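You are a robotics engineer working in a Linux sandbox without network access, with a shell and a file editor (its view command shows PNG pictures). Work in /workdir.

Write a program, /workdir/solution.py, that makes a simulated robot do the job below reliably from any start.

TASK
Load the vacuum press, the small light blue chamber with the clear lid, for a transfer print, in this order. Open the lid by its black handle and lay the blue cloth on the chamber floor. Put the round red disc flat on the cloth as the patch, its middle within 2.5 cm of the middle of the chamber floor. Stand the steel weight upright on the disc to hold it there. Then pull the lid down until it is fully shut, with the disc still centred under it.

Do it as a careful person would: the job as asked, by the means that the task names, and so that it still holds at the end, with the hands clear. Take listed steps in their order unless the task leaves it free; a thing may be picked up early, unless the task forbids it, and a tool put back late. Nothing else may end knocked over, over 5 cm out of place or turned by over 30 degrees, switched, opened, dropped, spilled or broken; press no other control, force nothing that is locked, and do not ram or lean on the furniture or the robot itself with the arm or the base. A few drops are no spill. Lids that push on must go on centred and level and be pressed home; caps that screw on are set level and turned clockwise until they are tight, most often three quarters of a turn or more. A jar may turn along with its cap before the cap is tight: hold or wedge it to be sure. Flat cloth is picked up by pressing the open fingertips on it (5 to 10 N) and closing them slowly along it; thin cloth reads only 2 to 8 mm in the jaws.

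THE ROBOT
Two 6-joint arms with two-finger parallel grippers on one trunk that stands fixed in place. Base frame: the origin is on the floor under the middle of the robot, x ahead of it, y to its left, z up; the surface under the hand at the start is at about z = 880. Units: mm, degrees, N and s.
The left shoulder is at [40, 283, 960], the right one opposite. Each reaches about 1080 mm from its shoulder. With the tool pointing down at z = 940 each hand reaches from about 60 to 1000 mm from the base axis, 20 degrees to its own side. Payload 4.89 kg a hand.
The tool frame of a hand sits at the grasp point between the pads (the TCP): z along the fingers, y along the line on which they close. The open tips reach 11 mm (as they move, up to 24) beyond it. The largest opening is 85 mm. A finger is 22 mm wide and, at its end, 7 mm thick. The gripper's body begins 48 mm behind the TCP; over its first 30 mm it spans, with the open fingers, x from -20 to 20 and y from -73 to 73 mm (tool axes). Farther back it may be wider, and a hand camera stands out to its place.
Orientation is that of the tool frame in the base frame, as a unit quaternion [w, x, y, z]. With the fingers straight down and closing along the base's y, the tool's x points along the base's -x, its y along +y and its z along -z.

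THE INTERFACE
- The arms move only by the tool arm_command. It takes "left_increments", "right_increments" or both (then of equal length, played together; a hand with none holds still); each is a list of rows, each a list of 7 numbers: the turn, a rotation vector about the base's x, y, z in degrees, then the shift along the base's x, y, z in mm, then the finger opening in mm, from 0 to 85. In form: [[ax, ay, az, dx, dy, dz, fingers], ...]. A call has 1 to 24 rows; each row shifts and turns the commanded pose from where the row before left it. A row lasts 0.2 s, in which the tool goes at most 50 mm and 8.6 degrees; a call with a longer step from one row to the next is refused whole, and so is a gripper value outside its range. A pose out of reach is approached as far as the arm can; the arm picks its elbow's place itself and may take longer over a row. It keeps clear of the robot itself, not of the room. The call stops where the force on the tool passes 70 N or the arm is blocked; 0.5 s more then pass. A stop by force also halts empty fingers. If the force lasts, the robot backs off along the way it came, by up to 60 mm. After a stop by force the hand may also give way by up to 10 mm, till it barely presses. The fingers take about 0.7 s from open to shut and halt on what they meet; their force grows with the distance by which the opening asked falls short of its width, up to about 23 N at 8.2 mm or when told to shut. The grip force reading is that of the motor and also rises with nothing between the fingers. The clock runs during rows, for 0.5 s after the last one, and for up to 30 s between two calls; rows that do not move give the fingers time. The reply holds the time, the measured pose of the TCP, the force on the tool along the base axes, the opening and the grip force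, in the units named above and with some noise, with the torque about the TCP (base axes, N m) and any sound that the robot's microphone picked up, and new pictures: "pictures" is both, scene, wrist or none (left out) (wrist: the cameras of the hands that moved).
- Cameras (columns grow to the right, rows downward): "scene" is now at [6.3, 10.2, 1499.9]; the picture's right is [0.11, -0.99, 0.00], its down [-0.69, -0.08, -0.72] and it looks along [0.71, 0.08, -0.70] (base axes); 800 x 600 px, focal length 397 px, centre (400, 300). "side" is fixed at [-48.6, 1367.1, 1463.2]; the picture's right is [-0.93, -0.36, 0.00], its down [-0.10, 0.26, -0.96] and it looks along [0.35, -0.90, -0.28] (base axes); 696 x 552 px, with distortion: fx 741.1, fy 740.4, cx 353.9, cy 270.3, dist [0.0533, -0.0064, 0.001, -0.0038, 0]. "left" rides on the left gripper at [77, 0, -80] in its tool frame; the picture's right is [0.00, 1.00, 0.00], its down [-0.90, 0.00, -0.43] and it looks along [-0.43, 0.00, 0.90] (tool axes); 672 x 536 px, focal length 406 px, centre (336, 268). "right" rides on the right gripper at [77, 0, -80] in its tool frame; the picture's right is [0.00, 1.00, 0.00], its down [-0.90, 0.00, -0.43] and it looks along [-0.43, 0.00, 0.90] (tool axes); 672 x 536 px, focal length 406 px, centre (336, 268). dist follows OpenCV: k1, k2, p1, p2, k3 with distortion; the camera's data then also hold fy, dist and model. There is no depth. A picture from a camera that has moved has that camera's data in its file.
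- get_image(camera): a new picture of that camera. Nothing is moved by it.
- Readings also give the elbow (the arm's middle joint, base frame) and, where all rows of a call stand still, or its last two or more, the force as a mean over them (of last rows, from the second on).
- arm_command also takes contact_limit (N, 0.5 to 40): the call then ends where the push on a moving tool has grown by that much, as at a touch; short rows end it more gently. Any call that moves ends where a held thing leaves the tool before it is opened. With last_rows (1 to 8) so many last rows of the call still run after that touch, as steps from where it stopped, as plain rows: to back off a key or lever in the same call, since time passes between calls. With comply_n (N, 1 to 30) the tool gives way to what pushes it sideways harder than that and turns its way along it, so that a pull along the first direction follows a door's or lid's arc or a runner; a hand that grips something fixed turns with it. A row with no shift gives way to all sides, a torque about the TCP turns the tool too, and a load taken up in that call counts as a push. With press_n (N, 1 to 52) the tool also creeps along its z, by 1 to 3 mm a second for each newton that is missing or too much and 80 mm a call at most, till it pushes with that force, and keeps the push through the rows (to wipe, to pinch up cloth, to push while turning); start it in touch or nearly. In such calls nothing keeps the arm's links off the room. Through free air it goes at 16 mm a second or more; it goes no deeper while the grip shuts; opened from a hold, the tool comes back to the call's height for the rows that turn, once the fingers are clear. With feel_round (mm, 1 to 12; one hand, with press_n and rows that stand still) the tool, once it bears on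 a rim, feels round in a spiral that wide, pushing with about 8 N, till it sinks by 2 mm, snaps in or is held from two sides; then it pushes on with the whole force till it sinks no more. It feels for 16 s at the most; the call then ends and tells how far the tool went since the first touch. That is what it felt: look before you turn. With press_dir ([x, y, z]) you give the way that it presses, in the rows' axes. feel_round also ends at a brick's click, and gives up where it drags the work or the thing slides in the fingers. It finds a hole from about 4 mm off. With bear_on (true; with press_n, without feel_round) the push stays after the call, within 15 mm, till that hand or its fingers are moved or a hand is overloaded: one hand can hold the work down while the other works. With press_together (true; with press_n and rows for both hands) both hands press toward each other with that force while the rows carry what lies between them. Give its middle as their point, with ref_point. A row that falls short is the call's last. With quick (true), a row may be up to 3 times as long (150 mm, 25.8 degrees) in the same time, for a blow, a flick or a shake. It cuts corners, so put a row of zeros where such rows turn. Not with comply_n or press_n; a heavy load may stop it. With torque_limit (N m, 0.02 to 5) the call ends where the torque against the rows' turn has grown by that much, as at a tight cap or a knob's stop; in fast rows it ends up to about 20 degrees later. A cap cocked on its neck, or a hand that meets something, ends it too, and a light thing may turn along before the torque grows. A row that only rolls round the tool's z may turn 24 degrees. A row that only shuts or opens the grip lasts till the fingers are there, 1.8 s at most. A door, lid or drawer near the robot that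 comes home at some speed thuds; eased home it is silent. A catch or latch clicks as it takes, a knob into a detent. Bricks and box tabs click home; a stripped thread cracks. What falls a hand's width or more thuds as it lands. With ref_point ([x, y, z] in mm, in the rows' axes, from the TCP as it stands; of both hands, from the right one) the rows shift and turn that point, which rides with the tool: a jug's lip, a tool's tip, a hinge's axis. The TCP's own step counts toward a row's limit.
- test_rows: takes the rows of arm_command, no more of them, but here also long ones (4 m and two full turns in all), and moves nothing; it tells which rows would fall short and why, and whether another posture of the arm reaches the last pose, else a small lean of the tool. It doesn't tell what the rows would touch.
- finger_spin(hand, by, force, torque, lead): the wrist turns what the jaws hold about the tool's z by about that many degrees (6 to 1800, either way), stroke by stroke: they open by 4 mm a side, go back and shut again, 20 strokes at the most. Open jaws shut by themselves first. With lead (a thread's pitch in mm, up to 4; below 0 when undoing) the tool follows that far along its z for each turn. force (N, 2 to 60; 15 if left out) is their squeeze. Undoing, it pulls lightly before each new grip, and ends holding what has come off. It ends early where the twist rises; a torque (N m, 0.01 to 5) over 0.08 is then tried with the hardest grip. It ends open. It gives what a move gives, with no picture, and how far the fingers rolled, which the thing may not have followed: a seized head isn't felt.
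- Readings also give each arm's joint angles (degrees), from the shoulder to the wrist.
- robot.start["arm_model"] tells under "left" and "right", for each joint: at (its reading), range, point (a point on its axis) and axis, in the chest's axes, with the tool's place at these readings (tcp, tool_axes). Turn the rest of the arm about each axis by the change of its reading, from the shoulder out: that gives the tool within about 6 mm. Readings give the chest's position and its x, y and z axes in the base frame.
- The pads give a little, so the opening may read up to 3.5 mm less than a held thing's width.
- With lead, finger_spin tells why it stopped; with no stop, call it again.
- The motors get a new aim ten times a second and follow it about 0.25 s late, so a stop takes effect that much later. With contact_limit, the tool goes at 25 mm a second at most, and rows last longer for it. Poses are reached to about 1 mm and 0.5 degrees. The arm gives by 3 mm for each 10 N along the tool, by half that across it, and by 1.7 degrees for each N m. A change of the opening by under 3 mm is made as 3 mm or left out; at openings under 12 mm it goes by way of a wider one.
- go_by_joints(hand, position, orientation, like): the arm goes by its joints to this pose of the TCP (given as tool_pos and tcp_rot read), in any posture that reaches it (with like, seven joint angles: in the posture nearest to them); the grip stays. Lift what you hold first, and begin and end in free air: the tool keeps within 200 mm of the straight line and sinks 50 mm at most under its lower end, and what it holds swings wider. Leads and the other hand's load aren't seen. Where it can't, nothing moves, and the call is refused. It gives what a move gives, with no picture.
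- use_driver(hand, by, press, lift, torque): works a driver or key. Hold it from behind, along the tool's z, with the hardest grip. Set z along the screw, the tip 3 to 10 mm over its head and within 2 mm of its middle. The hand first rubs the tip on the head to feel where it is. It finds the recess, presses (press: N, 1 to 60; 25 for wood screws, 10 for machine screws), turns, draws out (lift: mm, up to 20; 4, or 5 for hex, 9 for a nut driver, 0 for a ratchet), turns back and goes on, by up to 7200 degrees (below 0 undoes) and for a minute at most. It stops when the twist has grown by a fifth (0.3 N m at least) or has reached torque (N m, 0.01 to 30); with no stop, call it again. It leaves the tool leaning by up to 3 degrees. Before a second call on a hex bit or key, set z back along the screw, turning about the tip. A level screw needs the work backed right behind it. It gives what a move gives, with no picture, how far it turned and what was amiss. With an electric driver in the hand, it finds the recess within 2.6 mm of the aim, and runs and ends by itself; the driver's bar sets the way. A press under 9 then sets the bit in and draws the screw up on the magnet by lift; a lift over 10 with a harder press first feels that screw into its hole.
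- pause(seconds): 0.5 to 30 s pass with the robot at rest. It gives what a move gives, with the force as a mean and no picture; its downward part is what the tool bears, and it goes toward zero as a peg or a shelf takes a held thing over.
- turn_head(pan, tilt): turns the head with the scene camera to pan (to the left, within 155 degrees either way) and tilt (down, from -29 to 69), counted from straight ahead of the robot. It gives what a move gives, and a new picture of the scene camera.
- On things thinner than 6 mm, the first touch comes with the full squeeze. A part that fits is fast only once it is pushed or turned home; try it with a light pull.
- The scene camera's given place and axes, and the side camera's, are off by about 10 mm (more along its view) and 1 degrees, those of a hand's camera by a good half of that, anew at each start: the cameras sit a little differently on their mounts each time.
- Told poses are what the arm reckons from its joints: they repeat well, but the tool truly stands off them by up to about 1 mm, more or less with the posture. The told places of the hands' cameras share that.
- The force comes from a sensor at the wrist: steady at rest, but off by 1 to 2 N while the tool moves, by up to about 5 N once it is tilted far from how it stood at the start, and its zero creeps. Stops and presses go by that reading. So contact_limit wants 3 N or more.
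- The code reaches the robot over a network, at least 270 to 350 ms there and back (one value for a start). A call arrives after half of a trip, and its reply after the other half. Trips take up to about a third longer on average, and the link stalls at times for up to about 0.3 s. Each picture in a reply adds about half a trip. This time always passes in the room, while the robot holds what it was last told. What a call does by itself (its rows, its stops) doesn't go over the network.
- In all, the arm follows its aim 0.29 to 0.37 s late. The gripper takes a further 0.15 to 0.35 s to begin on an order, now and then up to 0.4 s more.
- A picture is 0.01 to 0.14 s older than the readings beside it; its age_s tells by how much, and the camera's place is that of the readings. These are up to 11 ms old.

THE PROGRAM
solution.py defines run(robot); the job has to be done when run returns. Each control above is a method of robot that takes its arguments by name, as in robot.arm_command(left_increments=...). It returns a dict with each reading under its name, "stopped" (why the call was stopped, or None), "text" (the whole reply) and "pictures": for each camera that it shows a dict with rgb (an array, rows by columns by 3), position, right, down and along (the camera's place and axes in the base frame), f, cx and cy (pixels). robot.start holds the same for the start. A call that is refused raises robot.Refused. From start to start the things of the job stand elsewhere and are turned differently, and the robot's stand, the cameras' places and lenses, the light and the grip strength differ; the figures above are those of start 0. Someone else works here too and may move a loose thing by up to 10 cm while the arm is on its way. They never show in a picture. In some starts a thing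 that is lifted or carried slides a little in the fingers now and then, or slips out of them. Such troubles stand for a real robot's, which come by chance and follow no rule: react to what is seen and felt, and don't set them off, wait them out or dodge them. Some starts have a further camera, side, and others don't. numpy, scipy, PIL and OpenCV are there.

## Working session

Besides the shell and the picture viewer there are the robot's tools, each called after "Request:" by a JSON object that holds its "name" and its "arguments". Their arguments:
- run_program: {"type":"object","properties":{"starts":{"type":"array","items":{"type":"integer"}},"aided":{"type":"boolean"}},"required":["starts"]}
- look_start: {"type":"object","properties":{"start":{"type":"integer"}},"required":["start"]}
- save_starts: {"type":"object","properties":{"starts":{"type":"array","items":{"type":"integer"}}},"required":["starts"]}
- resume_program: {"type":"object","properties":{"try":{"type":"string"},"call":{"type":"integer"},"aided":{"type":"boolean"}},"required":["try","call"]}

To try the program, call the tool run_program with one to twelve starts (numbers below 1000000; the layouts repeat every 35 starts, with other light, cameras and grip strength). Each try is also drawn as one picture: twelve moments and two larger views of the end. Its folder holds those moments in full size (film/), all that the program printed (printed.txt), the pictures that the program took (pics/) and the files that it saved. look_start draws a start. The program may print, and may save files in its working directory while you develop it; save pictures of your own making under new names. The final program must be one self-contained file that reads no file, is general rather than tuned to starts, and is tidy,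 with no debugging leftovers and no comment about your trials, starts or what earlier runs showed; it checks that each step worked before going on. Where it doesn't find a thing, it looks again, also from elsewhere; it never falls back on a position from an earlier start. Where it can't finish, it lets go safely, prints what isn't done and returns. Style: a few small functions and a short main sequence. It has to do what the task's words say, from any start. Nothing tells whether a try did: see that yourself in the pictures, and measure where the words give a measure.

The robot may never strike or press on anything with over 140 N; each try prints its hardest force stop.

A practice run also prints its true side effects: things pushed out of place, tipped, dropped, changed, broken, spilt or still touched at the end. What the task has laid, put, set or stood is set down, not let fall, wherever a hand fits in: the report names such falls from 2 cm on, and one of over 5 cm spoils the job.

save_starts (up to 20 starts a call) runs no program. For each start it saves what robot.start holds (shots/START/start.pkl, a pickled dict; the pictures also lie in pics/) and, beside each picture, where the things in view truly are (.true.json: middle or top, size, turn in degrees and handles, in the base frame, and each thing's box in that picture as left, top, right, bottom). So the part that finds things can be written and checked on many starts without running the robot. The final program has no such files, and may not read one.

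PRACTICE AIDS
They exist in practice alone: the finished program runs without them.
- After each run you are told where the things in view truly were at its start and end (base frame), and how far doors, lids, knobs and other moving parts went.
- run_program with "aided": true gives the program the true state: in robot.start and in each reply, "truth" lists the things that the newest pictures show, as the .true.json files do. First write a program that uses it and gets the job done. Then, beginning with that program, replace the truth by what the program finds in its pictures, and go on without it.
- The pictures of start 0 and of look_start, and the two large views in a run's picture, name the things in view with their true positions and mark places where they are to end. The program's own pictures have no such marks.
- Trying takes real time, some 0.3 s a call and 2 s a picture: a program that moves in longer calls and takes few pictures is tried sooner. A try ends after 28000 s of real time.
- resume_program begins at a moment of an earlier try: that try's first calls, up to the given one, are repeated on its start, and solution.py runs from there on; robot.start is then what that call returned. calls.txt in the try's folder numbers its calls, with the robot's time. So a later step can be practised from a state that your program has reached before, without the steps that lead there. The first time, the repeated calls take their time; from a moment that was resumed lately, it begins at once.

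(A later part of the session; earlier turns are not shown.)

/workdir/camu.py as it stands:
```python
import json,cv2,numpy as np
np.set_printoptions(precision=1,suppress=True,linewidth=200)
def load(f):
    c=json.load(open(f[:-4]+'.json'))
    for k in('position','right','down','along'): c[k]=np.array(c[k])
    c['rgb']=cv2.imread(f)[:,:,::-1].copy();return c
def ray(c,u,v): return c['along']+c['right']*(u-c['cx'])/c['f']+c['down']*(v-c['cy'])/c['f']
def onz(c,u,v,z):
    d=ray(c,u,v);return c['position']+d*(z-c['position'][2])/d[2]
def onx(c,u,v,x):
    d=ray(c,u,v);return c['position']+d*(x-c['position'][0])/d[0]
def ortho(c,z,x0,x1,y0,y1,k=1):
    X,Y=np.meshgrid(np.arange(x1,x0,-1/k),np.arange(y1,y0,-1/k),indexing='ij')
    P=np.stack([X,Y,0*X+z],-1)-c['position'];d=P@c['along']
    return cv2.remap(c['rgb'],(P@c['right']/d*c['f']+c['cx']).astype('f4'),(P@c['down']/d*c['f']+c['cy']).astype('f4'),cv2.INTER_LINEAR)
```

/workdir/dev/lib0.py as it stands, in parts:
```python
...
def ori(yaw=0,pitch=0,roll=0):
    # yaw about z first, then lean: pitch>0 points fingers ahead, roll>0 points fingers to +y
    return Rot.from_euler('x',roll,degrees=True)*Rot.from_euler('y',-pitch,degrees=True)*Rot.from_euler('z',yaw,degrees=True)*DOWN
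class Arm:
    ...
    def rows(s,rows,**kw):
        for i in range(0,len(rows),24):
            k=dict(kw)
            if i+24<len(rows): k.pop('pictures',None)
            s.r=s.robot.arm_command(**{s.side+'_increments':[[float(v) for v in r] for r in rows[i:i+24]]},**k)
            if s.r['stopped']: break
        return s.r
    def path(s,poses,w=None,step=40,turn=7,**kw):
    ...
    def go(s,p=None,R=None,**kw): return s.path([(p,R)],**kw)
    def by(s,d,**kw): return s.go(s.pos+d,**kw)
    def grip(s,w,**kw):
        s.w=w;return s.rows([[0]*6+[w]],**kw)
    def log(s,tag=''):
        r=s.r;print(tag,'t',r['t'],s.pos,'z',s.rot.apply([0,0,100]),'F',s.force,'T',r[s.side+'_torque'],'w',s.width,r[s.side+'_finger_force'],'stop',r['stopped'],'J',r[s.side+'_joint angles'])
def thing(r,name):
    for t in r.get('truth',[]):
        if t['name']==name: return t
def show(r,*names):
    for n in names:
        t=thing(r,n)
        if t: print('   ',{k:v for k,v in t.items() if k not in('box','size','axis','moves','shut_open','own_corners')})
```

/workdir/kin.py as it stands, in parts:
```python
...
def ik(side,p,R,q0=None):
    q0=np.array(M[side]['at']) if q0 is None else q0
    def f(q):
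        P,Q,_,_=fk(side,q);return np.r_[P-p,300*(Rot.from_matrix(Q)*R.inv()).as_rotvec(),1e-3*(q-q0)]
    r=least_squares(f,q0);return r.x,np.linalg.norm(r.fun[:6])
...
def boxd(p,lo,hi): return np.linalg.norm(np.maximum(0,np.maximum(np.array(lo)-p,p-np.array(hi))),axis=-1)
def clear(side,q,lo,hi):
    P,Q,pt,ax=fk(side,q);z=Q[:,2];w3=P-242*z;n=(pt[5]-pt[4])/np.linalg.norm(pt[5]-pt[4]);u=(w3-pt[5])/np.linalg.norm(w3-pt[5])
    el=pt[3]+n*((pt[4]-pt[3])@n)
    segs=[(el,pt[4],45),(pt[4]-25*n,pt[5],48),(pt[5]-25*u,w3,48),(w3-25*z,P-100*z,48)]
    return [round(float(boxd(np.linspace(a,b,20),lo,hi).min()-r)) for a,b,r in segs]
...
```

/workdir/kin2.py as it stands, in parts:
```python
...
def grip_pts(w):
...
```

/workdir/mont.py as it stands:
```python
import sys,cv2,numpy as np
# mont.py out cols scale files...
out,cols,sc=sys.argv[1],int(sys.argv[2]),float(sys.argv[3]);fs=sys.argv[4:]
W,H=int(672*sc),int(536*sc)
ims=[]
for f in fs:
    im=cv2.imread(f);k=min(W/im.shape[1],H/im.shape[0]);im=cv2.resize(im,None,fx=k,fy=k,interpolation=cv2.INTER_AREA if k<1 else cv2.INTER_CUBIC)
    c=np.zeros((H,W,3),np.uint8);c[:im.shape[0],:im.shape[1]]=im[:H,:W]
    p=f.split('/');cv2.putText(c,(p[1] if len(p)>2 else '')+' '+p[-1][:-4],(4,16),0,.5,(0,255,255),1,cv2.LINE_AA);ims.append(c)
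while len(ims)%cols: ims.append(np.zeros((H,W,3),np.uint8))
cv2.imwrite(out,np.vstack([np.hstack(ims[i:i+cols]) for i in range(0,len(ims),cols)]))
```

Request:
{"name": "run_program", "arguments": {"starts": [0,4], "aided": true}}

```text
start 0: the program ran to its end; ended at 36 s after 15 calls; force stops 1, the hardest at 70 N; side effects: none; picture: runs/005_start0/film.png
truly, at the start (base frame, mm): vacuum chamber lid middle [566.0, 157.0, 975.0], turned to -0.0 degrees (shut 0.0, open 100.0); lens cloth middle [337.0, 162.0, 881.0], its own corners [[444.0, 65.0, 884.0], [436.0, 263.0, 881.0], [237.0, 255.0, 881.0], [246.0, 59.0, 882.0]], 100% lying open; vacuum chamber floor top [568.0, 157.0, 900.0], turned -90.0 degrees; metal disc middle [280.0, -370.0, 884.0], turned -128.0 degrees; test weight middle [418.0, 548.0, 908.0], turned -151.0 degrees; vent valve middle [568.0, -30.0, 1072.0], turned to 0.0 degrees (shut 0.0, open 90.0); curing oven door middle [461.0, -370.0, 1032.0], turned to 0.0 degrees (shut 0.0, open 115.0); vacuum pump switch middle [437.0, -30.0, 925.0], turned to 0.0 degrees (shut 0.0, open 90.0); parts bin middle [788.0, 310.0, 1500.0], turned -90.0 degrees; parts bin middle [788.0, 110.0, 1500.0], turned -90.0 degrees
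truly, at the end (base frame, mm): vacuum chamber lid middle [598.0, 157.0, 1061.0], turned to 47.0 degrees (shut 0.0, open 100.0); lens cloth middle [337.0, 162.0, 881.0], its own corners [[444.0, 65.0, 884.0], [436.0, 263.0, 881.0], [237.0, 255.0, 881.0], [246.0, 59.0, 882.0]], 100% lying open; vacuum chamber floor top [568.0, 157.0, 900.0], turned -90.0 degrees; metal disc middle [280.0, -370.0, 884.0], turned -128.0 degrees; test weight middle [418.0, 548.0, 908.0], turned -151.0 degrees; vacuum pump switch middle [437.0, -30.0, 925.0], turned to 0.0 degrees (shut 0.0, open 90.0); vent valve middle [568.0, -30.0, 1072.0], turned to 0.0 degrees (shut 0.0, open 90.0); curing oven door middle [461.0, -370.0, 1032.0], turned to 0.0 degrees (shut 0.0, open 115.0); oven temperature dial middle [437.0, -570.0, 1050.0], turned to 0.0 degrees (shut 0.0, open 120.0); curing oven power switch middle [437.0, -570.0, 950.0], turned to 0.0 degrees (shut 0.0, open 90.0)
truly, parts that move: vacuum chamber lid turns from 0 (shut) to 100 (open) degrees: -0 at the start, -0 to 84.9 on the way, 47 at the end; vent valve turns from 0 (shut) to 90 (open) degrees: 0 at the start, 0 to 0 on the way, 0 at the end; curing oven door turns from 0 (shut) to 115 (open) degrees: 0 at the start, 0 to 0 on the way, 0 at the end; vacuum pump switch turns from 0 (shut) to 90 (open) degrees: 0 at the start, 0 to 0 on the way, 0 at the end; oven temperature dial turns from 0 (shut) to 120 (open) degrees: 0 at the start, 0 to 0 on the way, 0 at the end; curing oven power switch turns from 0 (shut) to 90 (open) degrees: 0 at the start, 0 to 0 on the way, 0 at the end; torque arm turns from 0 (shut) to 25 (open) degrees: -0 at the start, -0 to -0 on the way, -0 at the end; torque checker zero button slides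 from 0 (shut) to 4 (open) mm: -0 at the start, -0 to -0 on the way, -0 at the end
]}, {'name': 'vent valve', 'centre': [568.0, -30.0, 1072.0], 'handles': [[588.0, -30.0, 1072.0]], 'moves': 'turns', 'axis': [0.0, 0.0, -1.0], 'pivot': [538.0, -30.0, 1042.0], 'now': 0.0, 'shut_open': [0.0, 90.0]}, {'name': 'parts bin', 'centre': [788.0, 110.0, 1500.0], 'size': [150.0, 230.0, 100.0], 'yaw': -90.0, 'tilt': 0, 'foot_top_z': [1450.0, 1550.0]}, {'name': 'parts bin', 'centre': [788.0, 310.0, 1500.0], 'size': [150.0, 230.0, 100.0], 'yaw': -90.0, 'tilt': 0, 'foot_top_z': [1450.0, 1550.0]}, {'name': 'curing oven door', 'centre': [461.0, -370.0, 1032.0], 'handles': [[412.0, -488.0, 1032.0]], 'moves': 'turns', 'axis': [0.0, 0.0, -1.0], 'pivot': [448.0, -220.0, 885.0], 'now': 0.0, 'shut_open': [0.0, 115.0]}, {'name': 'oven temperature dial', 'centre': [437.0, -570.0, 1050.0], 'handles': [[430.0, -570.0, 1050.0]], 'moves': 'turns', 'axis': [1.0, 0.0, 0.0], 'pivot': [448.0, -570.0, 1050.0], 'now': 0.0, 'shut_open': [0.0, 120.0]}, {'name': 'vacuum pump switch', 'centre': [437.0, -30.0, 925.0], 'handles': [[430.0, -30.0, 925.0]], 'moves': 'turns', 'axis': [1.0, 0.0, 0.0], 'pivot': [448.0, -30.0, 925.0], 'now': 0.0, 'shut_open': [0.0, 90.0]}, {'name': 'curing oven power switch', 'centre': [437.0, -570.0, 950.0], 'handles': [[430.0, -570.0, 950.0]], 'moves': 'turns', 'axis': [1.0, 0.0, 0.0], 'pivot': [448.0, -570.0, 950.0], 'now': 0.0, 'shut_open': [0.0, 90.0]}, {'name': 'parts bin', 'centre': [788.0, 510.0, 1500.0], 'size': [150.0, 230.0, 100.0], 'yaw': -90.0, 'tilt': 0, 'foot_top_z': [1450.0, 1550.0]}], 'pictures': {}}
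 t 26.8 [ 702.6  184.  1188.2] z [-19.1 -93.7 -29.2] F [ 1.6 -0.3 -1. ] T [-0.06, 0.11, -0.19] w 26.4 0.0 stop None J [-10.5, 31.2, 0.0, 56.8, 37.4, 27.5, 73.4]
 t 28.6 [ 700.3  207.5 1189.4] z [-18.3 -95.1 -24.9] F [-1.  -1.6  5.3] T [-0.14, 0.26, -0.33] w 28.1 3.2 stop stopped in row 5 (left hand): the force on the tool passed its limit at 70 N (the readings are from after the stop); the commanded pose is now the measured one J [-12.7, 32.2, 0.0, 55.7, 30.6, 27.5, 66.6]
 t 31.0 [ 439.6  287.5 1168.1] z [-18.  -95.  -25.4] F [ 2.3 -0.7 -1.1] T [-0.03, 0.1, -0.28] w 26.4 0.1 stop None J [-30.9, -1.4, 0.0, 100.6, 30.6, 43.8, 52.5]
 t 35.8 [ 347.8  156.2 1131.1] z [   0.2    0.6 -100. ] F [-0.1  0.3  0.2] T [-0.05, -0.03, 0.01] w 85.2 0.1 stop None J [22.7, -17.0, 0.0, 106.0, 88.9, 90.4, 22.9]
    {'name': 'vacuum chamber lid', 'centre': [598.0, 157.0, 1061.0], 'handles': [[572.0, 157.0, 1151.0]], 'pivot': [681.0, 140.0, 982.0], 'now': 47.0}

start 4: the program ran to its end; ended at 36 s after 15 calls; force stops 1, the hardest at 80 N; side effects: none; picture: runs/005_start4/film.png
truly, at the start (base frame, mm): vacuum chamber lid middle [666.0, 158.0, 975.0], turned to -0.0 degrees (shut 0.0, open 100.0); lens cloth middle [437.0, 162.0, 881.0], its own corners [[544.0, 66.0, 884.0], [536.0, 263.0, 881.0], [337.0, 255.0, 881.0], [346.0, 59.0, 882.0]], 100% lying open; vacuum chamber floor top [668.0, 158.0, 900.0], turned -90.0 degrees; metal disc middle [563.0, -135.0, 884.0], turned 11.0 degrees; test weight middle [558.0, 577.0, 908.0], turned 80.0 degrees; vent valve middle [668.0, -30.0, 1072.0], turned to 0.0 degrees (shut 0.0, open 90.0); curing oven door middle [562.0, -370.0, 1032.0], turned to 0.0 degrees (shut 0.0, open 115.0)
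truly, at the end (base frame, mm): vacuum chamber lid middle [697.0, 158.0, 1061.0], turned to 46.7 degrees (shut 0.0, open 100.0); lens cloth middle [437.0, 162.0, 881.0], its own corners [[544.0, 66.0, 884.0], [536.0, 263.0, 881.0], [337.0, 255.0, 881.0], [346.0, 59.0, 882.0]], 100% lying open; vacuum chamber floor top [668.0, 158.0, 900.0], turned -90.0 degrees; metal disc middle [563.0, -135.0, 884.0], turned 11.0 degrees; test weight middle [558.0, 577.0, 908.0], turned 80.0 degrees; vacuum pump switch middle [537.0, -30.0, 925.0], turned to 0.0 degrees (shut 0.0, open 90.0); vent valve middle [668.0, -30.0, 1072.0], turned to 0.0 degrees (shut 0.0, open 90.0); curing oven door middle [562.0, -370.0, 1032.0], turned to 0.0 degrees (shut 0.0, open 115.0); oven temperature dial middle [537.0, -570.0, 1050.0], turned to 0.0 degrees (shut 0.0, open 120.0)
truly, parts that move: vacuum chamber lid turns from 0 (shut) to 100 (open) degrees: -0 at the start, -0 to 85.4 on the way, 46.7 at the end; vent valve turns from 0 (shut) to 90 (open) degrees: 0 at the start, 0 to 0 on the way, 0 at the end; curing oven door turns from 0 (shut) to 115 (open) degrees: 0 at the start, 0 to 0 on the way, 0 at the end; vacuum pump switch turns from 0 (shut) to 90 (open) degrees: 0 at the start, 0 to 0 on the way, 0 at the end; torque arm turns from 0 (shut) to 25 (open) degrees: -0 at the start, -0 to -0 on the way, -0 at the end; torque checker zero button slides from 0 (shut) to 4 (open) mm: -0 at the start, -0 to -0 on the way, -0 at the end; oven temperature dial turns from 0 (shut) to 120 (open) degrees: 0 at the start, 0 to 0 on the way, 0 at the end
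 881.0], [337.0, 255.0, 881.0], [346.0, 59.0, 882.0]], 'lies_open': 1.0}, {'name': 'vacuum chamber floor', 'top': [668.0, 158.0, 900.0], 'size': [160.0, 170.0], 'yaw': -90.0}, {'name': 'metal disc', 'centre': [563.0, -135.0, 884.0], 'size': [50.0, 50.0, 8.0], 'yaw': 11.0, 'tilt': 0, 'foot_top_z': [880.0, 888.0]}, {'name': 'test weight', 'centre': [558.0, 577.0, 908.0], 'size': [45.0, 45.0, 56.0], 'yaw': 80.0, 'tilt': 0, 'foot_top_z': [880.0, 936.0]}, {'name': 'vent valve', 'centre': [668.0, -30.0, 1072.0], 'handles': [[688.0, -30.0, 1072.0]], 'moves': 'turns', 'axis': [0.0, 0.0, -1.0], 'pivot': [638.0, -30.0, 1042.0], 'now': 0.0, 'shut_open': [0.0, 90.0]}, {'name': 'parts bin', 'centre': [888.0, 110.0, 1500.0], 'size': [150.0, 230.0, 100.0], 'yaw': -90.0, 'tilt': 0, 'foot_top_z': [1450.0, 1550.0]}, {'name': 'parts bin', 'centre': [888.0, 310.0, 1500.0], 'size': [150.0, 230.0, 100.0], 'yaw': -90.0, 'tilt': 0, 'foot_top_z': [1450.0, 1550.0]}, {'name': 'curing oven door', 'centre': [562.0, -370.0, 1032.0], 'handles': [[512.0, -488.0, 1032.0]], 'moves': 'turns', 'axis': [0.0, 0.0, -1.0], 'pivot': [548.0, -220.0, 885.0], 'now': 0.0, 'shut_open': [0.0, 115.0]}, {'name': 'vacuum pump switch', 'centre': [537.0, -30.0, 925.0], 'handles': [[530.0, -30.0, 925.0]], 'moves': 'turns', 'axis': [1.0, 0.0, 0.0], 'pivot': [548.0, -30.0, 925.0], 'now': 0.0, 'shut_open': [0.0, 90.0]}, {'name': 'parts bin', 'centre': [888.0, 510.0, 1500.0], 'size': [150.0, 230.0, 100.0], 'yaw': -90.0, 'tilt': 0, 'foot_top_z': [1450.0, 1550.0]}], 'pictures': {}}
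 t 26.7 [ 803.3  185.9 1189.1] z [-18.6 -93.9 -29. ] F [ 0.9  0.  -1.4] T [-0.2, 0.07, -0.11] w 25.5 0.1 stop None J [-9.3, 52.5, 0.0, 20.2, 23.5, 26.3, 75.0]
 t 28.6 [ 802.2  211.4 1191.4] z [-16.1 -94.9 -27.1] F [-1.2  1.3  5.3] T [-0.2, 0.21, -0.26] w 26.4 2.0 stop stopped in row 5 (left hand): the force on the tool passed its limit at 80 N (the readings are from after the stop); the commanded pose is now the measured one J [-11.4, 51.5, 0.0, 22.0, 21.6, 26.1, 73.2]
 t 31.2 [ 539.3  285.8 1167.4] z [-16.6 -94.5 -28.1] F [ 1.6  0.3 -0.8] T [-0.15, 0.07, -0.22] w 25.5 0.0 stop None J [-25.0, 10.4, 0.0, 87.5, 35.0, 38.1, 59.5]
 t 36.0 [ 448.5  158.9 1129.7] z [  -0.4    0.4 -100. ] F [-0.2  0.6 -0.4] T [-0.08, -0.05, -0.01] w 85.2 0.0 stop None J [17.3, -5.6, 0.0, 97.2, 91.3, 90.1, 17.3]
    {'name': 'vacuum chamber lid', 'centre': [697.0, 158.0, 1061.0], 'handles': [[671.0, 158.0, 1151.0]], 'pivot': [781.0, 140.0, 982.0], 'now': 46.7}
```

```bash
cd /workdir; cut -c1-330 runs/005_start4/printed.txt | head -14; python3 mont.py v/a.jpg 2 1 $(ls runs/005_start0/pics/*_left.png | sed -n '2,4p') $(ls runs/005_start0/pics/*side.png | tail -1)
```

```text
 t 6.7 [ 583.5  194.5 1065.6] z [ 11.3 -94.1 -32. ] F [1.6 0.4 0. ] T [-0.05, 0.08, -0.19] w 30.0 0.0 stop None J [-15.9, 6.5, 0.0, 113.7, 95.1, 20.6, 42.2]
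 t 8.6 [ 581.3  186.  1020.2] z [ 12.1 -93.9 -32.1] F [1.5 1.  0. ] T [-0.07, 0.08, -0.19] w 30.0 0.1 stop None J [-15.1, 10.0, 0.0, 118.6, 107.0, 20.1, 45.9]
 t 10.8 [ 581.8  186.1 1020.6] z [ 13.  -93.9 -31.8] F [ 6.4 -1.4  0.5] T [0.27, 0.49, 0.44] w 12.3 35.8 stop None J [-15.1, 9.9, 0.0, 119.0, 108.4, 19.8, 47.5]
20 t 13.4 [ 604.8  186.  1084.5] z [  5.1 -93.3 -35.7] F [ -0.7  -1.6 -10.1] T [0.3, 0.56, 0.72] w 12.9 36.1 stop None J [-13.7, 9.4, 0.0, 105.4, 89.2, 23.3, 55.3]
    {'name': 'vacuum chamber lid', 'centre': [670.0, 158.0, 1013.0], 'handles': [[606.0, 158.0, 1081.0]], 'pivot': [781.0, 140.0, 982.0], 'now': 19.2}
40 t 16.1 [ 651.8  185.9 1141.4] z [ -3.  -93.7 -34.7] F [-8.4  1.9 -2.7] T [0.62, 0.5, 0.8] w 13.5 35.6 stop None J [-12.2, 16.2, 0.0, 86.7, 69.5, 24.5, 60.5]
    {'name': 'vacuum chamber lid', 'centre': [688.0, 158.0, 1050.0], 'handles': [[652.0, 158.0, 1137.0]], 'pivot': [781.0, 140.0, 982.0], 'now': 39.9}
60 t 18.9 [ 713.9  186.2 1177.4] z [-10.7 -94.2 -31.9] F [-8.   2.3  3.5] T [0.64, 0.49, 0.56] w 14.1 35.2 stop None J [-10.9, 28.1, 0.0, 64.0, 50.5, 25.1, 65.1]
    {'name': 'vacuum chamber lid', 'centre': [718.0, 158.0, 1078.0], 'handles': [[713.0, 158.0, 1172.0]], 'pivot': [781.0, 140.0, 982.0], 'now': 60.0}
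75 t 21.3 [ 766.4  186.  1189.1] z [-16.9 -93.7 -30.5] F [-6.8  3.5 14.4] T [0.96, 0.67, 0.3] w 14.1 35.6 stop None J [-9.8, 41.1, 0.0, 40.8, 35.0, 26.5, 70.0]
    {'name': 'vacuum chamber lid', 'centre': [745.0, 158.0, 1091.0], 'handles': [[765.0, 158.0, 1183.0]], 'pivot': [781.0, 140.0, 982.0], 'now': 75.0}
85 t 23.2 [ 802.6  186.  1189. ] z [-19.1 -94.  -28.2] F [-2.8  2.6 24.3] T [1.08, 0.77, 0.1] w 14.4 35.9 stop None J [-9.3, 53.3, 0.0, 18.9, 21.9, 26.2, 73.4]
    {'name': 'vacuum chamber lid', 'centre': [764.0, 158.0, 1096.0], 'handles': [[800.0, 158.0, 1182.0]], 'pivot': [781.0, 140.0, 982.0], 'now': 85.1}
{'stopped': None, 'text': 'left hand would fall short: row 1, 2, 3 (row 1: joint 3 at its end (1 is at the shoulder); short by 31.0 mm and 8.0 degrees; no clear posture reaches the last pose from here; it does with the tool turned by [9.0, -6.0, 28.0] degrees about the base axes)', 'left hand would fall short': 'row 1, 2, 3 (row
```

View /workdir/v/a.jpg

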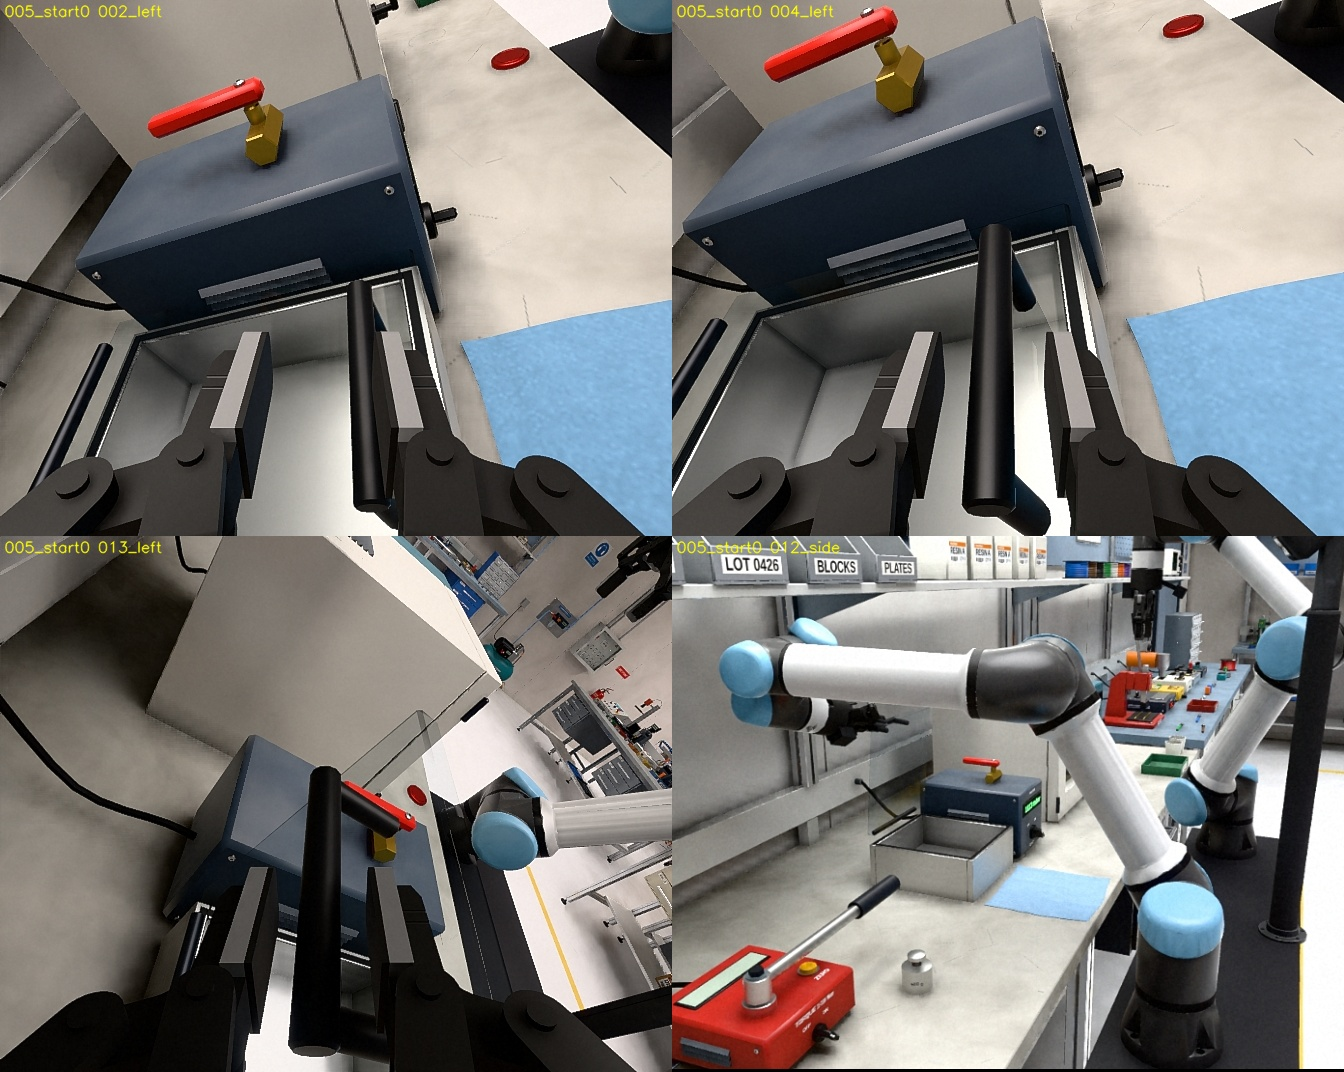

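```bash
cd /workdir; cat > kin3.py <<'E'
from kin2 import *
def dense(w):
    a=w/2;ext=13*np.sqrt(max(0,1-(a/42.5)**2))
    P=[[x,s*y,z] for x in(-11,0,11) for y in(a,a+7) for s in(-1,1) for z in np.linspace(-26+ext,11+ext,16)]
    return np.vstack([grip_pts(w),P])
def postd(P):
    return min(np.hypot(np.hypot(P[:,0]+85,P[:,1]-s*37),np.maximum(0,P[:,2]-118)).min()-5 for s in(-1,1))
for th in (82,):
  res=[]
  for roll in (-60,-65,-70,-75):
    for pr in (30,35,40,45,50):
      for g in (-15,-8,0):
       for deep in (8,12):
        Rl=Rot.from_euler('y',-pr,degrees=True)*ori(90,0,roll)
        PP=[Rl.apply(dense(w)-[0,0,deep])+[-85,g,118] for w in(12,26)]
        lc=min(float(boxd(P,[-113,-106,70],[110,106,80]).min()) for P in PP)
        pc=[round(postd(P),1) for P in PP]
        if lc<6 or min(pc)<1: continue
        cl=[];el=[];j6=[]
        for F in ([568,208,900],[668,157,900]):
            F=np.array(F)
            h=F+[113,g,82]+Rot.from_euler('y',th,degrees=True).apply([-198,0,36]);R=Rot.from_euler('y',th,degrees=True)*Rl
            q,e=ik('left',h-R.apply([0,0,deep]),R,np.array([-6,35,0,50,50,40,83.]))
            cl.append(min(clear('left',q,F+[82,-2000,528],F+[400,2000,650])));el.append(q[3]-e);j6.append(q[5])
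        res.append((min(cl),round(min(el)),round(lc),[float(p) for p in pc],roll,pr,g,deep,round(min(j6))))
  print(th,'(shelf clearance, elbow, lid clearance, post, roll, rel pitch, g, deep, j6)')
  for r in sorted([r for r in res if r[1]>8 and r[0]>5],reverse=True)[:30]:print(r)
E
python3 kin3.py | tail -31
```

```text
(600, 800, 3)
[915.6 103.8 880. ] [938.1 -22.8 880. ] [965.6 784.1 880. ] [ 900.   435.2 1038.9] [900.  438.3 971.4]
82 (shelf clearance, elbow, lid clearance, post, roll, rel pitch, g, deep, j6)
(41, 18, 15, [2.3, 5.7], -75, 30, -15, 8, 21)
(39, 24, 14, [1.3, 4.6], -75, 35, -15, 8, 21)
(28, 11, 13, [2.3, 5.7], -70, 35, -15, 8, 25)
(26, 27, 11, [2.1, 4.3], -70, 45, -15, 8, 25)
(26, 20, 13, [2.2, 5.0], -70, 40, -15, 8, 25)
(25, 33, 7, [1.6, 3.4], -70, 50, -15, 8, 24)
(25, 19, 14, [1.1, 4.7], -70, 40, -15, 12, 25)
(15, 26, 10, [2.0, 3.7], -65, 50, -15, 8, 29)
(15, 17, 12, [2.2, 4.3], -65, 45, -15, 8, 29)
(14, 25, 10, [1.2, 3.5], -65, 50, -8, 8, 29)
(14, 16, 12, [1.8, 4.3], -65, 45, -8, 8, 29)
(13, 24, 11, [2.6, 5.8], -65, 50, -15, 12, 29)
(13, 15, 13, [3.2, 6.7], -65, 45, -15, 12, 29)
```

```bash
cd /workdir; cat > dev/lid0.py <<'E'
OPEN=84
def lidpose(F,th,off=0,g=-11,deep=9,roll=-67):
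    pr=35+th*12/OPEN
    h=F+[113,g,82]+Rot.from_euler('y',th,degrees=True).apply([-198,0,36])
    Y=Rot.from_euler('y',th-pr,degrees=True)
    Q=Y*ori(90,0,roll-off*.23)
    return h-Q.apply([0,0,deep])+Y.apply([0,0,off]),Q
def openlid(robot,L,F):
    h,Q=lidpose(F,0,32)
    L.path([(h+[0,0,70],Q),(h,Q)],w=28)
    L.go(*lidpose(F,0),step=10);L.log()
    L.grip(0);L.log()
    for a,b in ((0,42),(42,84)):
        L.path([lidpose(F,t) for t in np.arange(a+3,b+.1,3)]);L.log(b)
    L.grip(26);L.log()
    L.go(*lidpose(F,OPEN,32),step=8);L.log()
    L.go(*lidpose(F,OPEN,32,g=135),step=25);L.log()
    L.path([(F+[-120,135,290],None)]);L.log()
    L.go(F+[-220,0,230],ori(0,0),w=85,pictures='both');L.log();show(L.r,'vacuum chamber lid')
E
cat > dev/e4.py <<'E'
def run(robot):
    L=Arm(robot,'left');R=Arm(robot,'right')
    F=np.array(thing(robot.start,'vacuum chamber floor')['top'])
    R.go([300,-400,1330])
    openlid(robot,L,F)
E
cat dev/lib0.py dev/lid0.py dev/e4.py > solution.py
```

```text
(no output)
```

Request:
{"name": "run_program", "arguments": {"starts": [0,1,4], "aided": true}}

```text
start 0: the program ran to its end; ended at 32 s after 11 calls; force stops 0; side effects: none; picture: runs/006_start0/film.png
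truly, at the start (base frame, mm): vacuum chamber lid middle [566.0, 157.0, 975.0], turned to -0.0 degrees (shut 0.0, open 100.0); lens cloth middle [337.0, 162.0, 881.0], its own corners [[444.0, 65.0, 884.0], [436.0, 263.0, 881.0], [237.0, 255.0, 881.0], [246.0, 59.0, 882.0]], 100% lying open; vacuum chamber floor top [568.0, 157.0, 900.0], turned -90.0 degrees; metal disc middle [280.0, -370.0, 884.0], turned -128.0 degrees; test weight middle [418.0, 548.0, 908.0], turned -151.0 degrees; vent valve middle [568.0, -30.0, 1072.0], turned to 0.0 degrees (shut 0.0, open 90.0); curing oven door middle [461.0, -370.0, 1032.0], turned to 0.0 degrees (shut 0.0, open 115.0); vacuum pump switch middle [437.0, -30.0, 925.0], turned to 0.0 degrees (shut 0.0, open 90.0); parts bin middle [788.0, 310.0, 1500.0], turned -90.0 degrees; parts bin middle [788.0, 110.0, 1500.0], turned -90.0 degrees
truly, at the end (base frame, mm): vacuum chamber lid middle [663.0, 157.0, 1096.0], turned to 84.2 degrees (shut 0.0, open 100.0); lens cloth middle [337.0, 162.0, 881.0], its own corners [[444.0, 65.0, 884.0], [436.0, 263.0, 881.0], [237.0, 255.0, 881.0], [246.0, 59.0, 882.0]], 100% lying open; vacuum chamber floor top [568.0, 157.0, 900.0], turned -90.0 degrees; metal disc middle [280.0, -370.0, 884.0], turned -128.0 degrees; test weight middle [418.0, 548.0, 908.0], turned -151.0 degrees; vacuum pump switch middle [437.0, -30.0, 925.0], turned to 0.0 degrees (shut 0.0, open 90.0); vent valve middle [568.0, -30.0, 1072.0], turned to 0.0 degrees (shut 0.0, open 90.0); curing oven door middle [461.0, -370.0, 1032.0], turned to 0.0 degrees (shut 0.0, open 115.0); oven temperature dial middle [437.0, -570.0, 1050.0], turned to 0.0 degrees (shut 0.0, open 120.0); curing oven power switch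 middle [437.0, -570.0, 950.0], turned to 0.0 degrees (shut 0.0, open 90.0)
truly, parts that move: vacuum chamber lid turns from 0 (shut) to 100 (open) degrees: -0 at the start, -0 to 84.2 on the way, 84.2 at the end; vent valve turns from 0 (shut) to 90 (open) degrees: 0 at the start, 0 to 0 on the way, 0 at the end; curing oven door turns from 0 (shut) to 115 (open) degrees: 0 at the start, 0 to 0 on the way, 0 at the end; vacuum pump switch turns from 0 (shut) to 90 (open) degrees: 0 at the start, 0 to 0 on the way, 0 at the end; oven temperature dial turns from 0 (shut) to 120 (open) degrees: 0 at the start, 0 to 0 on the way, 0 at the end; curing oven power switch turns from 0 (shut) to 90 (open) degrees: 0 at the start, 0 to 0 on the way, 0 at the end; torque arm turns from 0 (shut) to 25 (open) degrees: -0 at the start, -0 to -0 on the way, -0 at the end; torque checker zero button slides from 0 (shut) to 4 (open) mm: -0 at the start, -0 to -0 on the way, -0 at the end
 t 8.3 [ 481.1  154.9 1020.4] z [ 22.5 -92.  -32.1] F [ 2.2 -0.9 -0.7] T [-0.07, 0.11, -0.18] w 28.1 0.0 stop None J [-14.7, -3.9, 0.0, 139.8, 133.2, 18.7, 50.0]
 t 10.1 [ 481.3  155.  1020.6] z [ 22.7 -92.  -32. ] F [ 2.3 -1.  -0.4] T [-0.09, 0.02, -0.11] w 12.0 23.5 stop None J [-14.7, -3.9, 0.0, 139.8, 133.3, 18.7, 50.1]
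42 t 13.8 [ 556.1  154.6 1143.6] z [ -1.4 -91.8 -39.6] F [-2.7  3.5 -5.5] T [-0.02, 0.15, -0.44] w 11.5 22.6 stop None J [-10.6, 1.9, 0.0, 103.5, 80.8, 25.8, 64.2]
84 t 17.6 [ 699.8  155.  1186.4] z [-23.8 -91.9 -31.5] F [-2.6  2.9 -1.9] T [-0.07, 0.35, -0.33] w 11.5 22.5 stop None J [-7.5, 32.4, 0.0, 54.9, 38.8, 28.4, 77.8]
 t 19.9 [ 700.   155.  1186.4] z [-23.8 -91.9 -31.5] F [ 1.6 -0.2 -0.9] T [-0.07, 0.13, -0.2] w 26.4 0.1 stop None J [-7.5, 32.4, 0.0, 54.8, 38.8, 28.4, 77.7]
 t 21.6 [ 717.   153.4 1211.1] z [-15.3 -96.4 -21.7] F [ 2.1 -0.7 -1.4] T [-0.12, 0.11, -0.27] w 26.4 0.2 stop None J [-8.4, 32.8, 0.0, 53.4, 32.9, 21.2, 72.3]
 t 23.8 [ 716.7  300.6 1209. ] z [-15.9 -96.4 -21.4] F [ 2.3 -0.8 -1.1] T [-0.07, 0.12, -0.28] w 26.4 0.1 stop None J [-20.3, 38.3, 0.0, 43.1, 15.4, 31.9, 58.6]
 t 26.2 [ 447.7  291.4 1190.6] z [-15.5 -96.5 -21.2] F [ 2.7 -0.4 -0.9] T [-0.04, 0.12, -0.34] w 26.4 0.1 stop None J [-31.7, -0.4, 0.0, 97.5, 25.4, 42.4, 51.6]
 t 31.2 [ 348.6  158.1 1131.2] z [   0.2    0.4 -100. ] F [-0.3 -0.3  0.4] T [0.05, -0.04, 0.01] w 85.2 0.1 stop None J [22.3, -17.2, 0.0, 106.1, 89.0, 90.3, 22.5]
    {'name': 'vacuum chamber lid', 'centre': [663.0, 157.0, 1096.0], 'handles': [[697.0, 157.0, 1183.0]], 'pivot': [681.0, 140.0, 982.0], 'now': 84.2}

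start 1: the program ran to its end; ended at 33 s after 11 calls; force stops 0; side effects: none; picture: runs/006_start1/film.png
truly, at the start (base frame, mm): vacuum chamber lid middle [566.0, 208.0, 975.0], turned to -0.0 degrees (shut 0.0, open 100.0); lens cloth middle [337.0, 212.0, 881.0], its own corners [[444.0, 116.0, 884.0], [436.0, 313.0, 881.0], [237.0, 305.0, 881.0], [246.0, 109.0, 882.0]], 100% lying open; vacuum chamber floor top [568.0, 208.0, 900.0], turned -90.0 degrees; metal disc middle [355.0, -112.0, 884.0], turned 165.0 degrees; test weight middle [252.0, 655.0, 908.0], turned 61.0 degrees; vent valve middle [568.0, 20.0, 1072.0], turned to 0.0 degrees (shut 0.0, open 90.0); curing oven door middle [462.0, -320.0, 1032.0], turned to 0.0 degrees (shut 0.0, open 115.0); vacuum pump switch middle [437.0, 20.0, 925.0], turned to 0.0 degrees (shut 0.0, open 90.0); parts bin middle [788.0, 360.0, 1500.0], turned -90.0 degrees; torque arm middle [518.0, 649.0, 986.0], turned to -0.0 degrees (shut 0.0, open 25.0)
truly, at the end (base frame, mm): vacuum chamber lid middle [661.0, 208.0, 1095.0], turned to 83.3 degrees (shut 0.0, open 100.0); lens cloth middle [337.0, 212.0, 881.0], its own corners [[444.0, 116.0, 884.0], [436.0, 313.0, 881.0], [237.0, 305.0, 881.0], [246.0, 109.0, 882.0]], 100% lying open; vacuum chamber floor top [568.0, 208.0, 900.0], turned -90.0 degrees; metal disc middle [355.0, -112.0, 884.0], turned 165.0 degrees; test weight middle [252.0, 655.0, 908.0], turned 61.0 degrees; vacuum pump switch middle [437.0, 20.0, 925.0], turned to 0.0 degrees (shut 0.0, open 90.0); vent valve middle [568.0, 20.0, 1072.0], turned to 0.0 degrees (shut 0.0, open 90.0); oven temperature dial middle [437.0, -520.0, 1050.0], turned to 0.0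 degrees (shut 0.0, open 120.0); curing oven door middle [462.0, -320.0, 1032.0], turned to 0.0 degrees (shut 0.0, open 115.0); curing oven power switch middle [437.0, -520.0, 950.0], turned to 0.0 degrees (shut 0.0, open 90.0)
truly, parts that move: vacuum chamber lid turns from 0 (shut) to 100 (open) degrees: -0 at the start, -0 to 83.3 on the way, 83.3 at the end; vent valve turns from 0 (shut) to 90 (open) degrees: 0 at the start, 0 to 0 on the way, 0 at the end; curing oven door turns from 0 (shut) to 115 (open) degrees: 0 at the start, 0 to 0 on the way, 0 at the end; vacuum pump switch turns from 0 (shut) to 90 (open) degrees: 0 at the start, 0 to 0 on the way, 0 at the end; torque arm turns from 0 (shut) to 25 (open) degrees: -0 at the start, -0 to -0 on the way, -0 at the end; oven temperature dial turns from 0 (shut) to 120 (open) degrees: 0 at the start, 0 to 0 on the way, 0 at the end; curing oven power switch turns from 0 (shut) to 90 (open) degrees: 0 at the start, 0 to 0 on the way, 0 at the end; torque checker zero button slides from 0 (shut) to 4 (open) mm: -0 at the start, -0 to -0 on the way, -0 at the end
 t 8.8 [ 481.3  205.1 1021. ] z [ 22.4 -92.1 -32. ] F [0.4 1.8 1.2] T [0.11, 0.05, -0.06] w 27.5 0.0 stop None J [-22.7, -7.9, 0.0, 135.8, 103.0, 20.6, 26.6]
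 t 10.5 [ 481.2  205.3 1021.1] z [ 22.6 -92.1 -31.8] F [1.1 1.9 1.3] T [0.23, 0.28, -0.11] w 12.0 36.0 stop None J [-22.7, -8.0, 0.0, 135.8, 103.1, 20.6, 26.7]
42 t 14.3 [ 557.5  205.4 1144.8] z [ -1.  -91.8 -39.7] F [-2.2 -0.7 -6.1] T [0.28, 0.16, -0.07] w 11.5 35.8 stop None J [-16.4, 2.3, 0.0, 100.6, 68.6, 28.6, 53.6]
84 t 18.1 [ 697.   205.1 1186.2] z [-23.7 -92.  -31.1] F [-4.8  0.2 -2. ] T [0.17, 0.27, -0.26] w 11.5 35.9 stop None J [-11.8, 32.9, 0.0, 53.5, 32.8, 31.5, 71.7]
 t 20.5 [ 697.   205.1 1186.3] z [-23.7 -91.9 -31.4] F [0.4 0.2 0.3] T [0.06, 0.0, 0.03] w 26.4 0.0 stop None J [-11.8, 32.8, 0.0, 53.5, 33.0, 31.6, 72.0]
 t 22.4 [ 718.8  206.2 1209.8] z [-15.7 -96.5 -21.1] F [0.6 0.5 0.4] T [0.06, 0.01, -0.02] w 26.4 0.0 stop None J [-12.7, 35.0, 0.0, 49.3, 24.4, 25.0, 65.3]
 t 24.6 [ 717.2  352.  1209.9] z [-15.9 -96.3 -21.7] F [ 0.5 -0.1  0.6] T [0.13, 0.01, -0.02] w 26.4 0.0 stop None J [-24.1, 41.4, 0.0, 37.4, 10.6, 35.6, 56.1]
 t 27.1 [ 447.5  341.8 1190.5] z [-16.1 -96.3 -21.5] F [1.  0.1 0.4] T [0.09, 0.01, -0.08] w 26.4 0.1 stop None J [-37.1, 2.0, 0.0, 94.7, 23.7, 47.9, 49.6]
 t 32.1 [ 348.1  208.7 1130.4] z [  -0.2   -0.2 -100. ] F [ 0.6  0.2 -0.3] T [-0.03, 0.08, -0.01] w 84.8 0.1 stop None J [14.2, -22.2, 0.0, 109.4, 87.2, 89.9, 14.3]
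    {'name': 'vacuum chamber lid', 'centre': [661.0, 208.0, 1095.0], 'handles': [[694.0, 208.0, 1183.0]], 'pivot': [681.0, 190.0, 982.0], 'now': 83.3}

start 4: the program ran to its end; ended at 31 s after 11 calls; force stops 0; side effects: none; picture: runs/006_start4/film.png
truly, at the start (base frame, mm): vacuum chamber lid middle [666.0, 158.0, 975.0], turned to -0.0 degrees (shut 0.0, open 100.0); lens cloth middle [437.0, 162.0, 881.0], its own corners [[544.0, 66.0, 884.0], [536.0, 263.0, 881.0], [337.0, 255.0, 881.0], [346.0, 59.0, 882.0]], 100% lying open; vacuum chamber floor top [668.0, 158.0, 900.0], turned -90.0 degrees; metal disc middle [563.0, -135.0, 884.0], turned 11.0 degrees; test weight middle [558.0, 577.0, 908.0], turned 80.0 degrees; vent valve middle [668.0, -30.0, 1072.0], turned to 0.0 degrees (shut 0.0, open 90.0); curing oven door middle [562.0, -370.0, 1032.0], turned to 0.0 degrees (shut 0.0, open 115.0)
truly, at the end (base frame, mm): vacuum chamber lid middle [713.0, 158.0, 1075.0], turned to 57.4 degrees (shut 0.0, open 100.0); lens cloth middle [437.0, 162.0, 881.0], its own corners [[544.0, 66.0, 884.0], [536.0, 263.0, 881.0], [337.0, 255.0, 881.0], [346.0, 59.0, 882.0]], 100% lying open; vacuum chamber floor top [668.0, 158.0, 900.0], turned -90.0 degrees; metal disc middle [563.0, -135.0, 884.0], turned 11.0 degrees; test weight middle [558.0, 577.0, 908.0], turned 80.0 degrees; vacuum pump switch middle [537.0, -30.0, 925.0], turned to 0.0 degrees (shut 0.0, open 90.0); vent valve middle [668.0, -30.0, 1072.0], turned to 0.0 degrees (shut 0.0, open 90.0); curing oven door middle [562.0, -370.0, 1032.0], turned to 0.0 degrees (shut 0.0, open 115.0); oven temperature dial middle [537.0, -570.0, 1050.0], turned to 0.0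 degrees (shut 0.0, open 120.0)
truly, parts that move: vacuum chamber lid turns from 0 (shut) to 100 (open) degrees: -0 at the start, -0 to 84 on the way, 57.4 at the end; vent valve turns from 0 (shut) to 90 (open) degrees: 0 at the start, 0 to 0 on the way, 0 at the end; curing oven door turns from 0 (shut) to 115 (open) degrees: 0 at the start, 0 to 0 on the way, 0 at the end; vacuum pump switch turns from 0 (shut) to 90 (open) degrees: 0 at the start, 0 to 0 on the way, 0 at the end; torque arm turns from 0 (shut) to 25 (open) degrees: -0 at the start, -0 to -0 on the way, -0 at the end; torque checker zero button slides from 0 (shut) to 4 (open) mm: -0 at the start, -0 to -0 on the way, -0 at the end; oven temperature dial turns from 0 (shut) to 120 (open) degrees: 0 at the start, 0 to 0 on the way, 0 at the end
 t 8.2 [ 581.3  155.7 1021.7] z [ 22.8 -92.1 -31.7] F [1.6 1.  0.9] T [0.05, 0.11, -0.22] w 27.9 0.0 stop None J [-11.6, 11.6, 0.0, 126.1, 144.7, 18.6, 60.4]
 t 10.1 [ 580.8  155.7 1021.4] z [ 22.7 -92.1 -31.8] F [-0.6  1.2  0.9] T [0.09, 0.13, -0.52] w 12.0 35.7 stop None J [-11.6, 11.5, 0.0, 126.1, 144.3, 18.6, 60.1]
42 t 13.9 [ 656.3  155.7 1144.8] z [ -1.5 -91.9 -39.3] F [-7.5  4.7 -0.5] T [-0.2, 0.2, -0.37] w 11.7 36.0 stop None J [-8.9, 15.4, 0.0, 88.3, 82.1, 25.1, 67.6]
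84 t 17.9 [ 798.8  155.8 1187.4] z [-23.4 -92.1 -31.1] F [-1.6  4.1  3.7] T [-0.2, 0.42, -0.21] w 11.7 36.2 stop None J [-6.7, 55.6, 0.0, 14.1, 22.2, 27.5, 78.6]
 t 19.9 [ 799.   155.9 1187.3] z [-23.4 -92.1 -31. ] F [ 1.5  0.3 -1.9] T [-0.29, 0.14, -0.19] w 26.4 0.1 stop None J [-6.7, 55.6, 0.0, 14.1, 22.1, 27.5, 78.4]
 t 21.7 [ 818.3  155.  1207.7] z [-15.5 -96.3 -22.2] F [ 1.5  0.6 -1.9] T [-0.31, 0.09, -0.21] w 26.4 0.1 stop None J [-7.4, 59.6, 0.0, 5.6, 14.0, 20.8, 74.7]
 t 23.1 [ 816.4  178.6 1207.8] z [-15.  -96.3 -22.3] F [ 1.8 -0.1 -1.3] T [-0.2, 0.08, -0.24] w 26.4 0.1 stop None J [-9.1, 61.4, 0.0, 1.5, 9.3, 22.0, 72.1]
 t 25.8 [ 547.7  293.1 1190. ] z [-14.5 -96.4 -22.3] F [ 1.9  0.1 -1.2] T [-0.18, 0.09, -0.27] w 26.4 0.0 stop None J [-26.0, 12.2, 0.0, 83.6, 27.5, 36.7, 55.4]
 t 30.8 [ 448.9  156.6 1130.4] z [  -0.2    0.6 -100. ] F [0.6 0.5 0.2] T [-0.07, 0.08, 0.0] w 85.2 0.0 stop None J [17.7, -5.4, 0.0, 96.9, 91.3, 90.3, 17.7]
    {'name': 'vacuum chamber lid', 'centre': [713.0, 158.0, 1075.0], 'handles': [[705.0, 158.0, 1168.0]], 'pivot': [781.0, 140.0, 982.0], 'now': 57.4}
```

```bash
cd /workdir; cat > dev/c1.py <<'E'
def cl(r,tag=''):
    t=thing(r,'lens cloth')
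    if t: print('  cloth',tag,np.array(t['centre'])-F,(np.array(t['own_corners'])-F).tolist(),'top',t['top_z']-900,'open',t['lies_open'])
def run(robot):
    global F
    L=Arm(robot,'left')
    F=np.array(thing(robot.start,'vacuum chamber floor')['top'])
    C=np.array(thing(robot.start,'lens cloth')['centre'])
    L.go([C[0],C[1],915],ori(0,0),w=50);L.log()
    L.by([0,0,-25],step=5,contact_limit=4);L.log()
    L.rows([[0]*6+[50]]*3,press_n=7);L.log()
    L.rows([[0]*6+[w] for w in np.linspace(46,0,12)]+[[0]*7]*3,press_n=7,pictures='wrist');L.w=0;L.log()
    L.by([0,0,60],step=10,pictures='both');L.log();cl(L.r)
    L.by([0,0,190],step=25,pictures='both');L.log();cl(L.r)
    robot.get_image(camera='side')
    L.go(F+[0,0,240],ori(0,10),step=25,pictures='both');L.log();cl(L.r)
    L.go(F+[0,0,130],ori(0,5),step=15,pictures='both');L.log();cl(L.r)
    L.go(F+[0,0,70],ori(0,0),step=10,pictures='both');L.log();cl(L.r)
    L.go(F+[0,0,20],ori(0,0),step=10,contact_limit=5,pictures='both');L.log();cl(L.r)
    L.grip(60,pictures='wrist');L.log()
    L.go(F+[-20,0,180],ori(0,0),step=20,w=85,pictures='both');L.log();cl(L.r)
E
cat dev/lib0.py dev/c1.py > solution.py
```

```text
(no output)
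```

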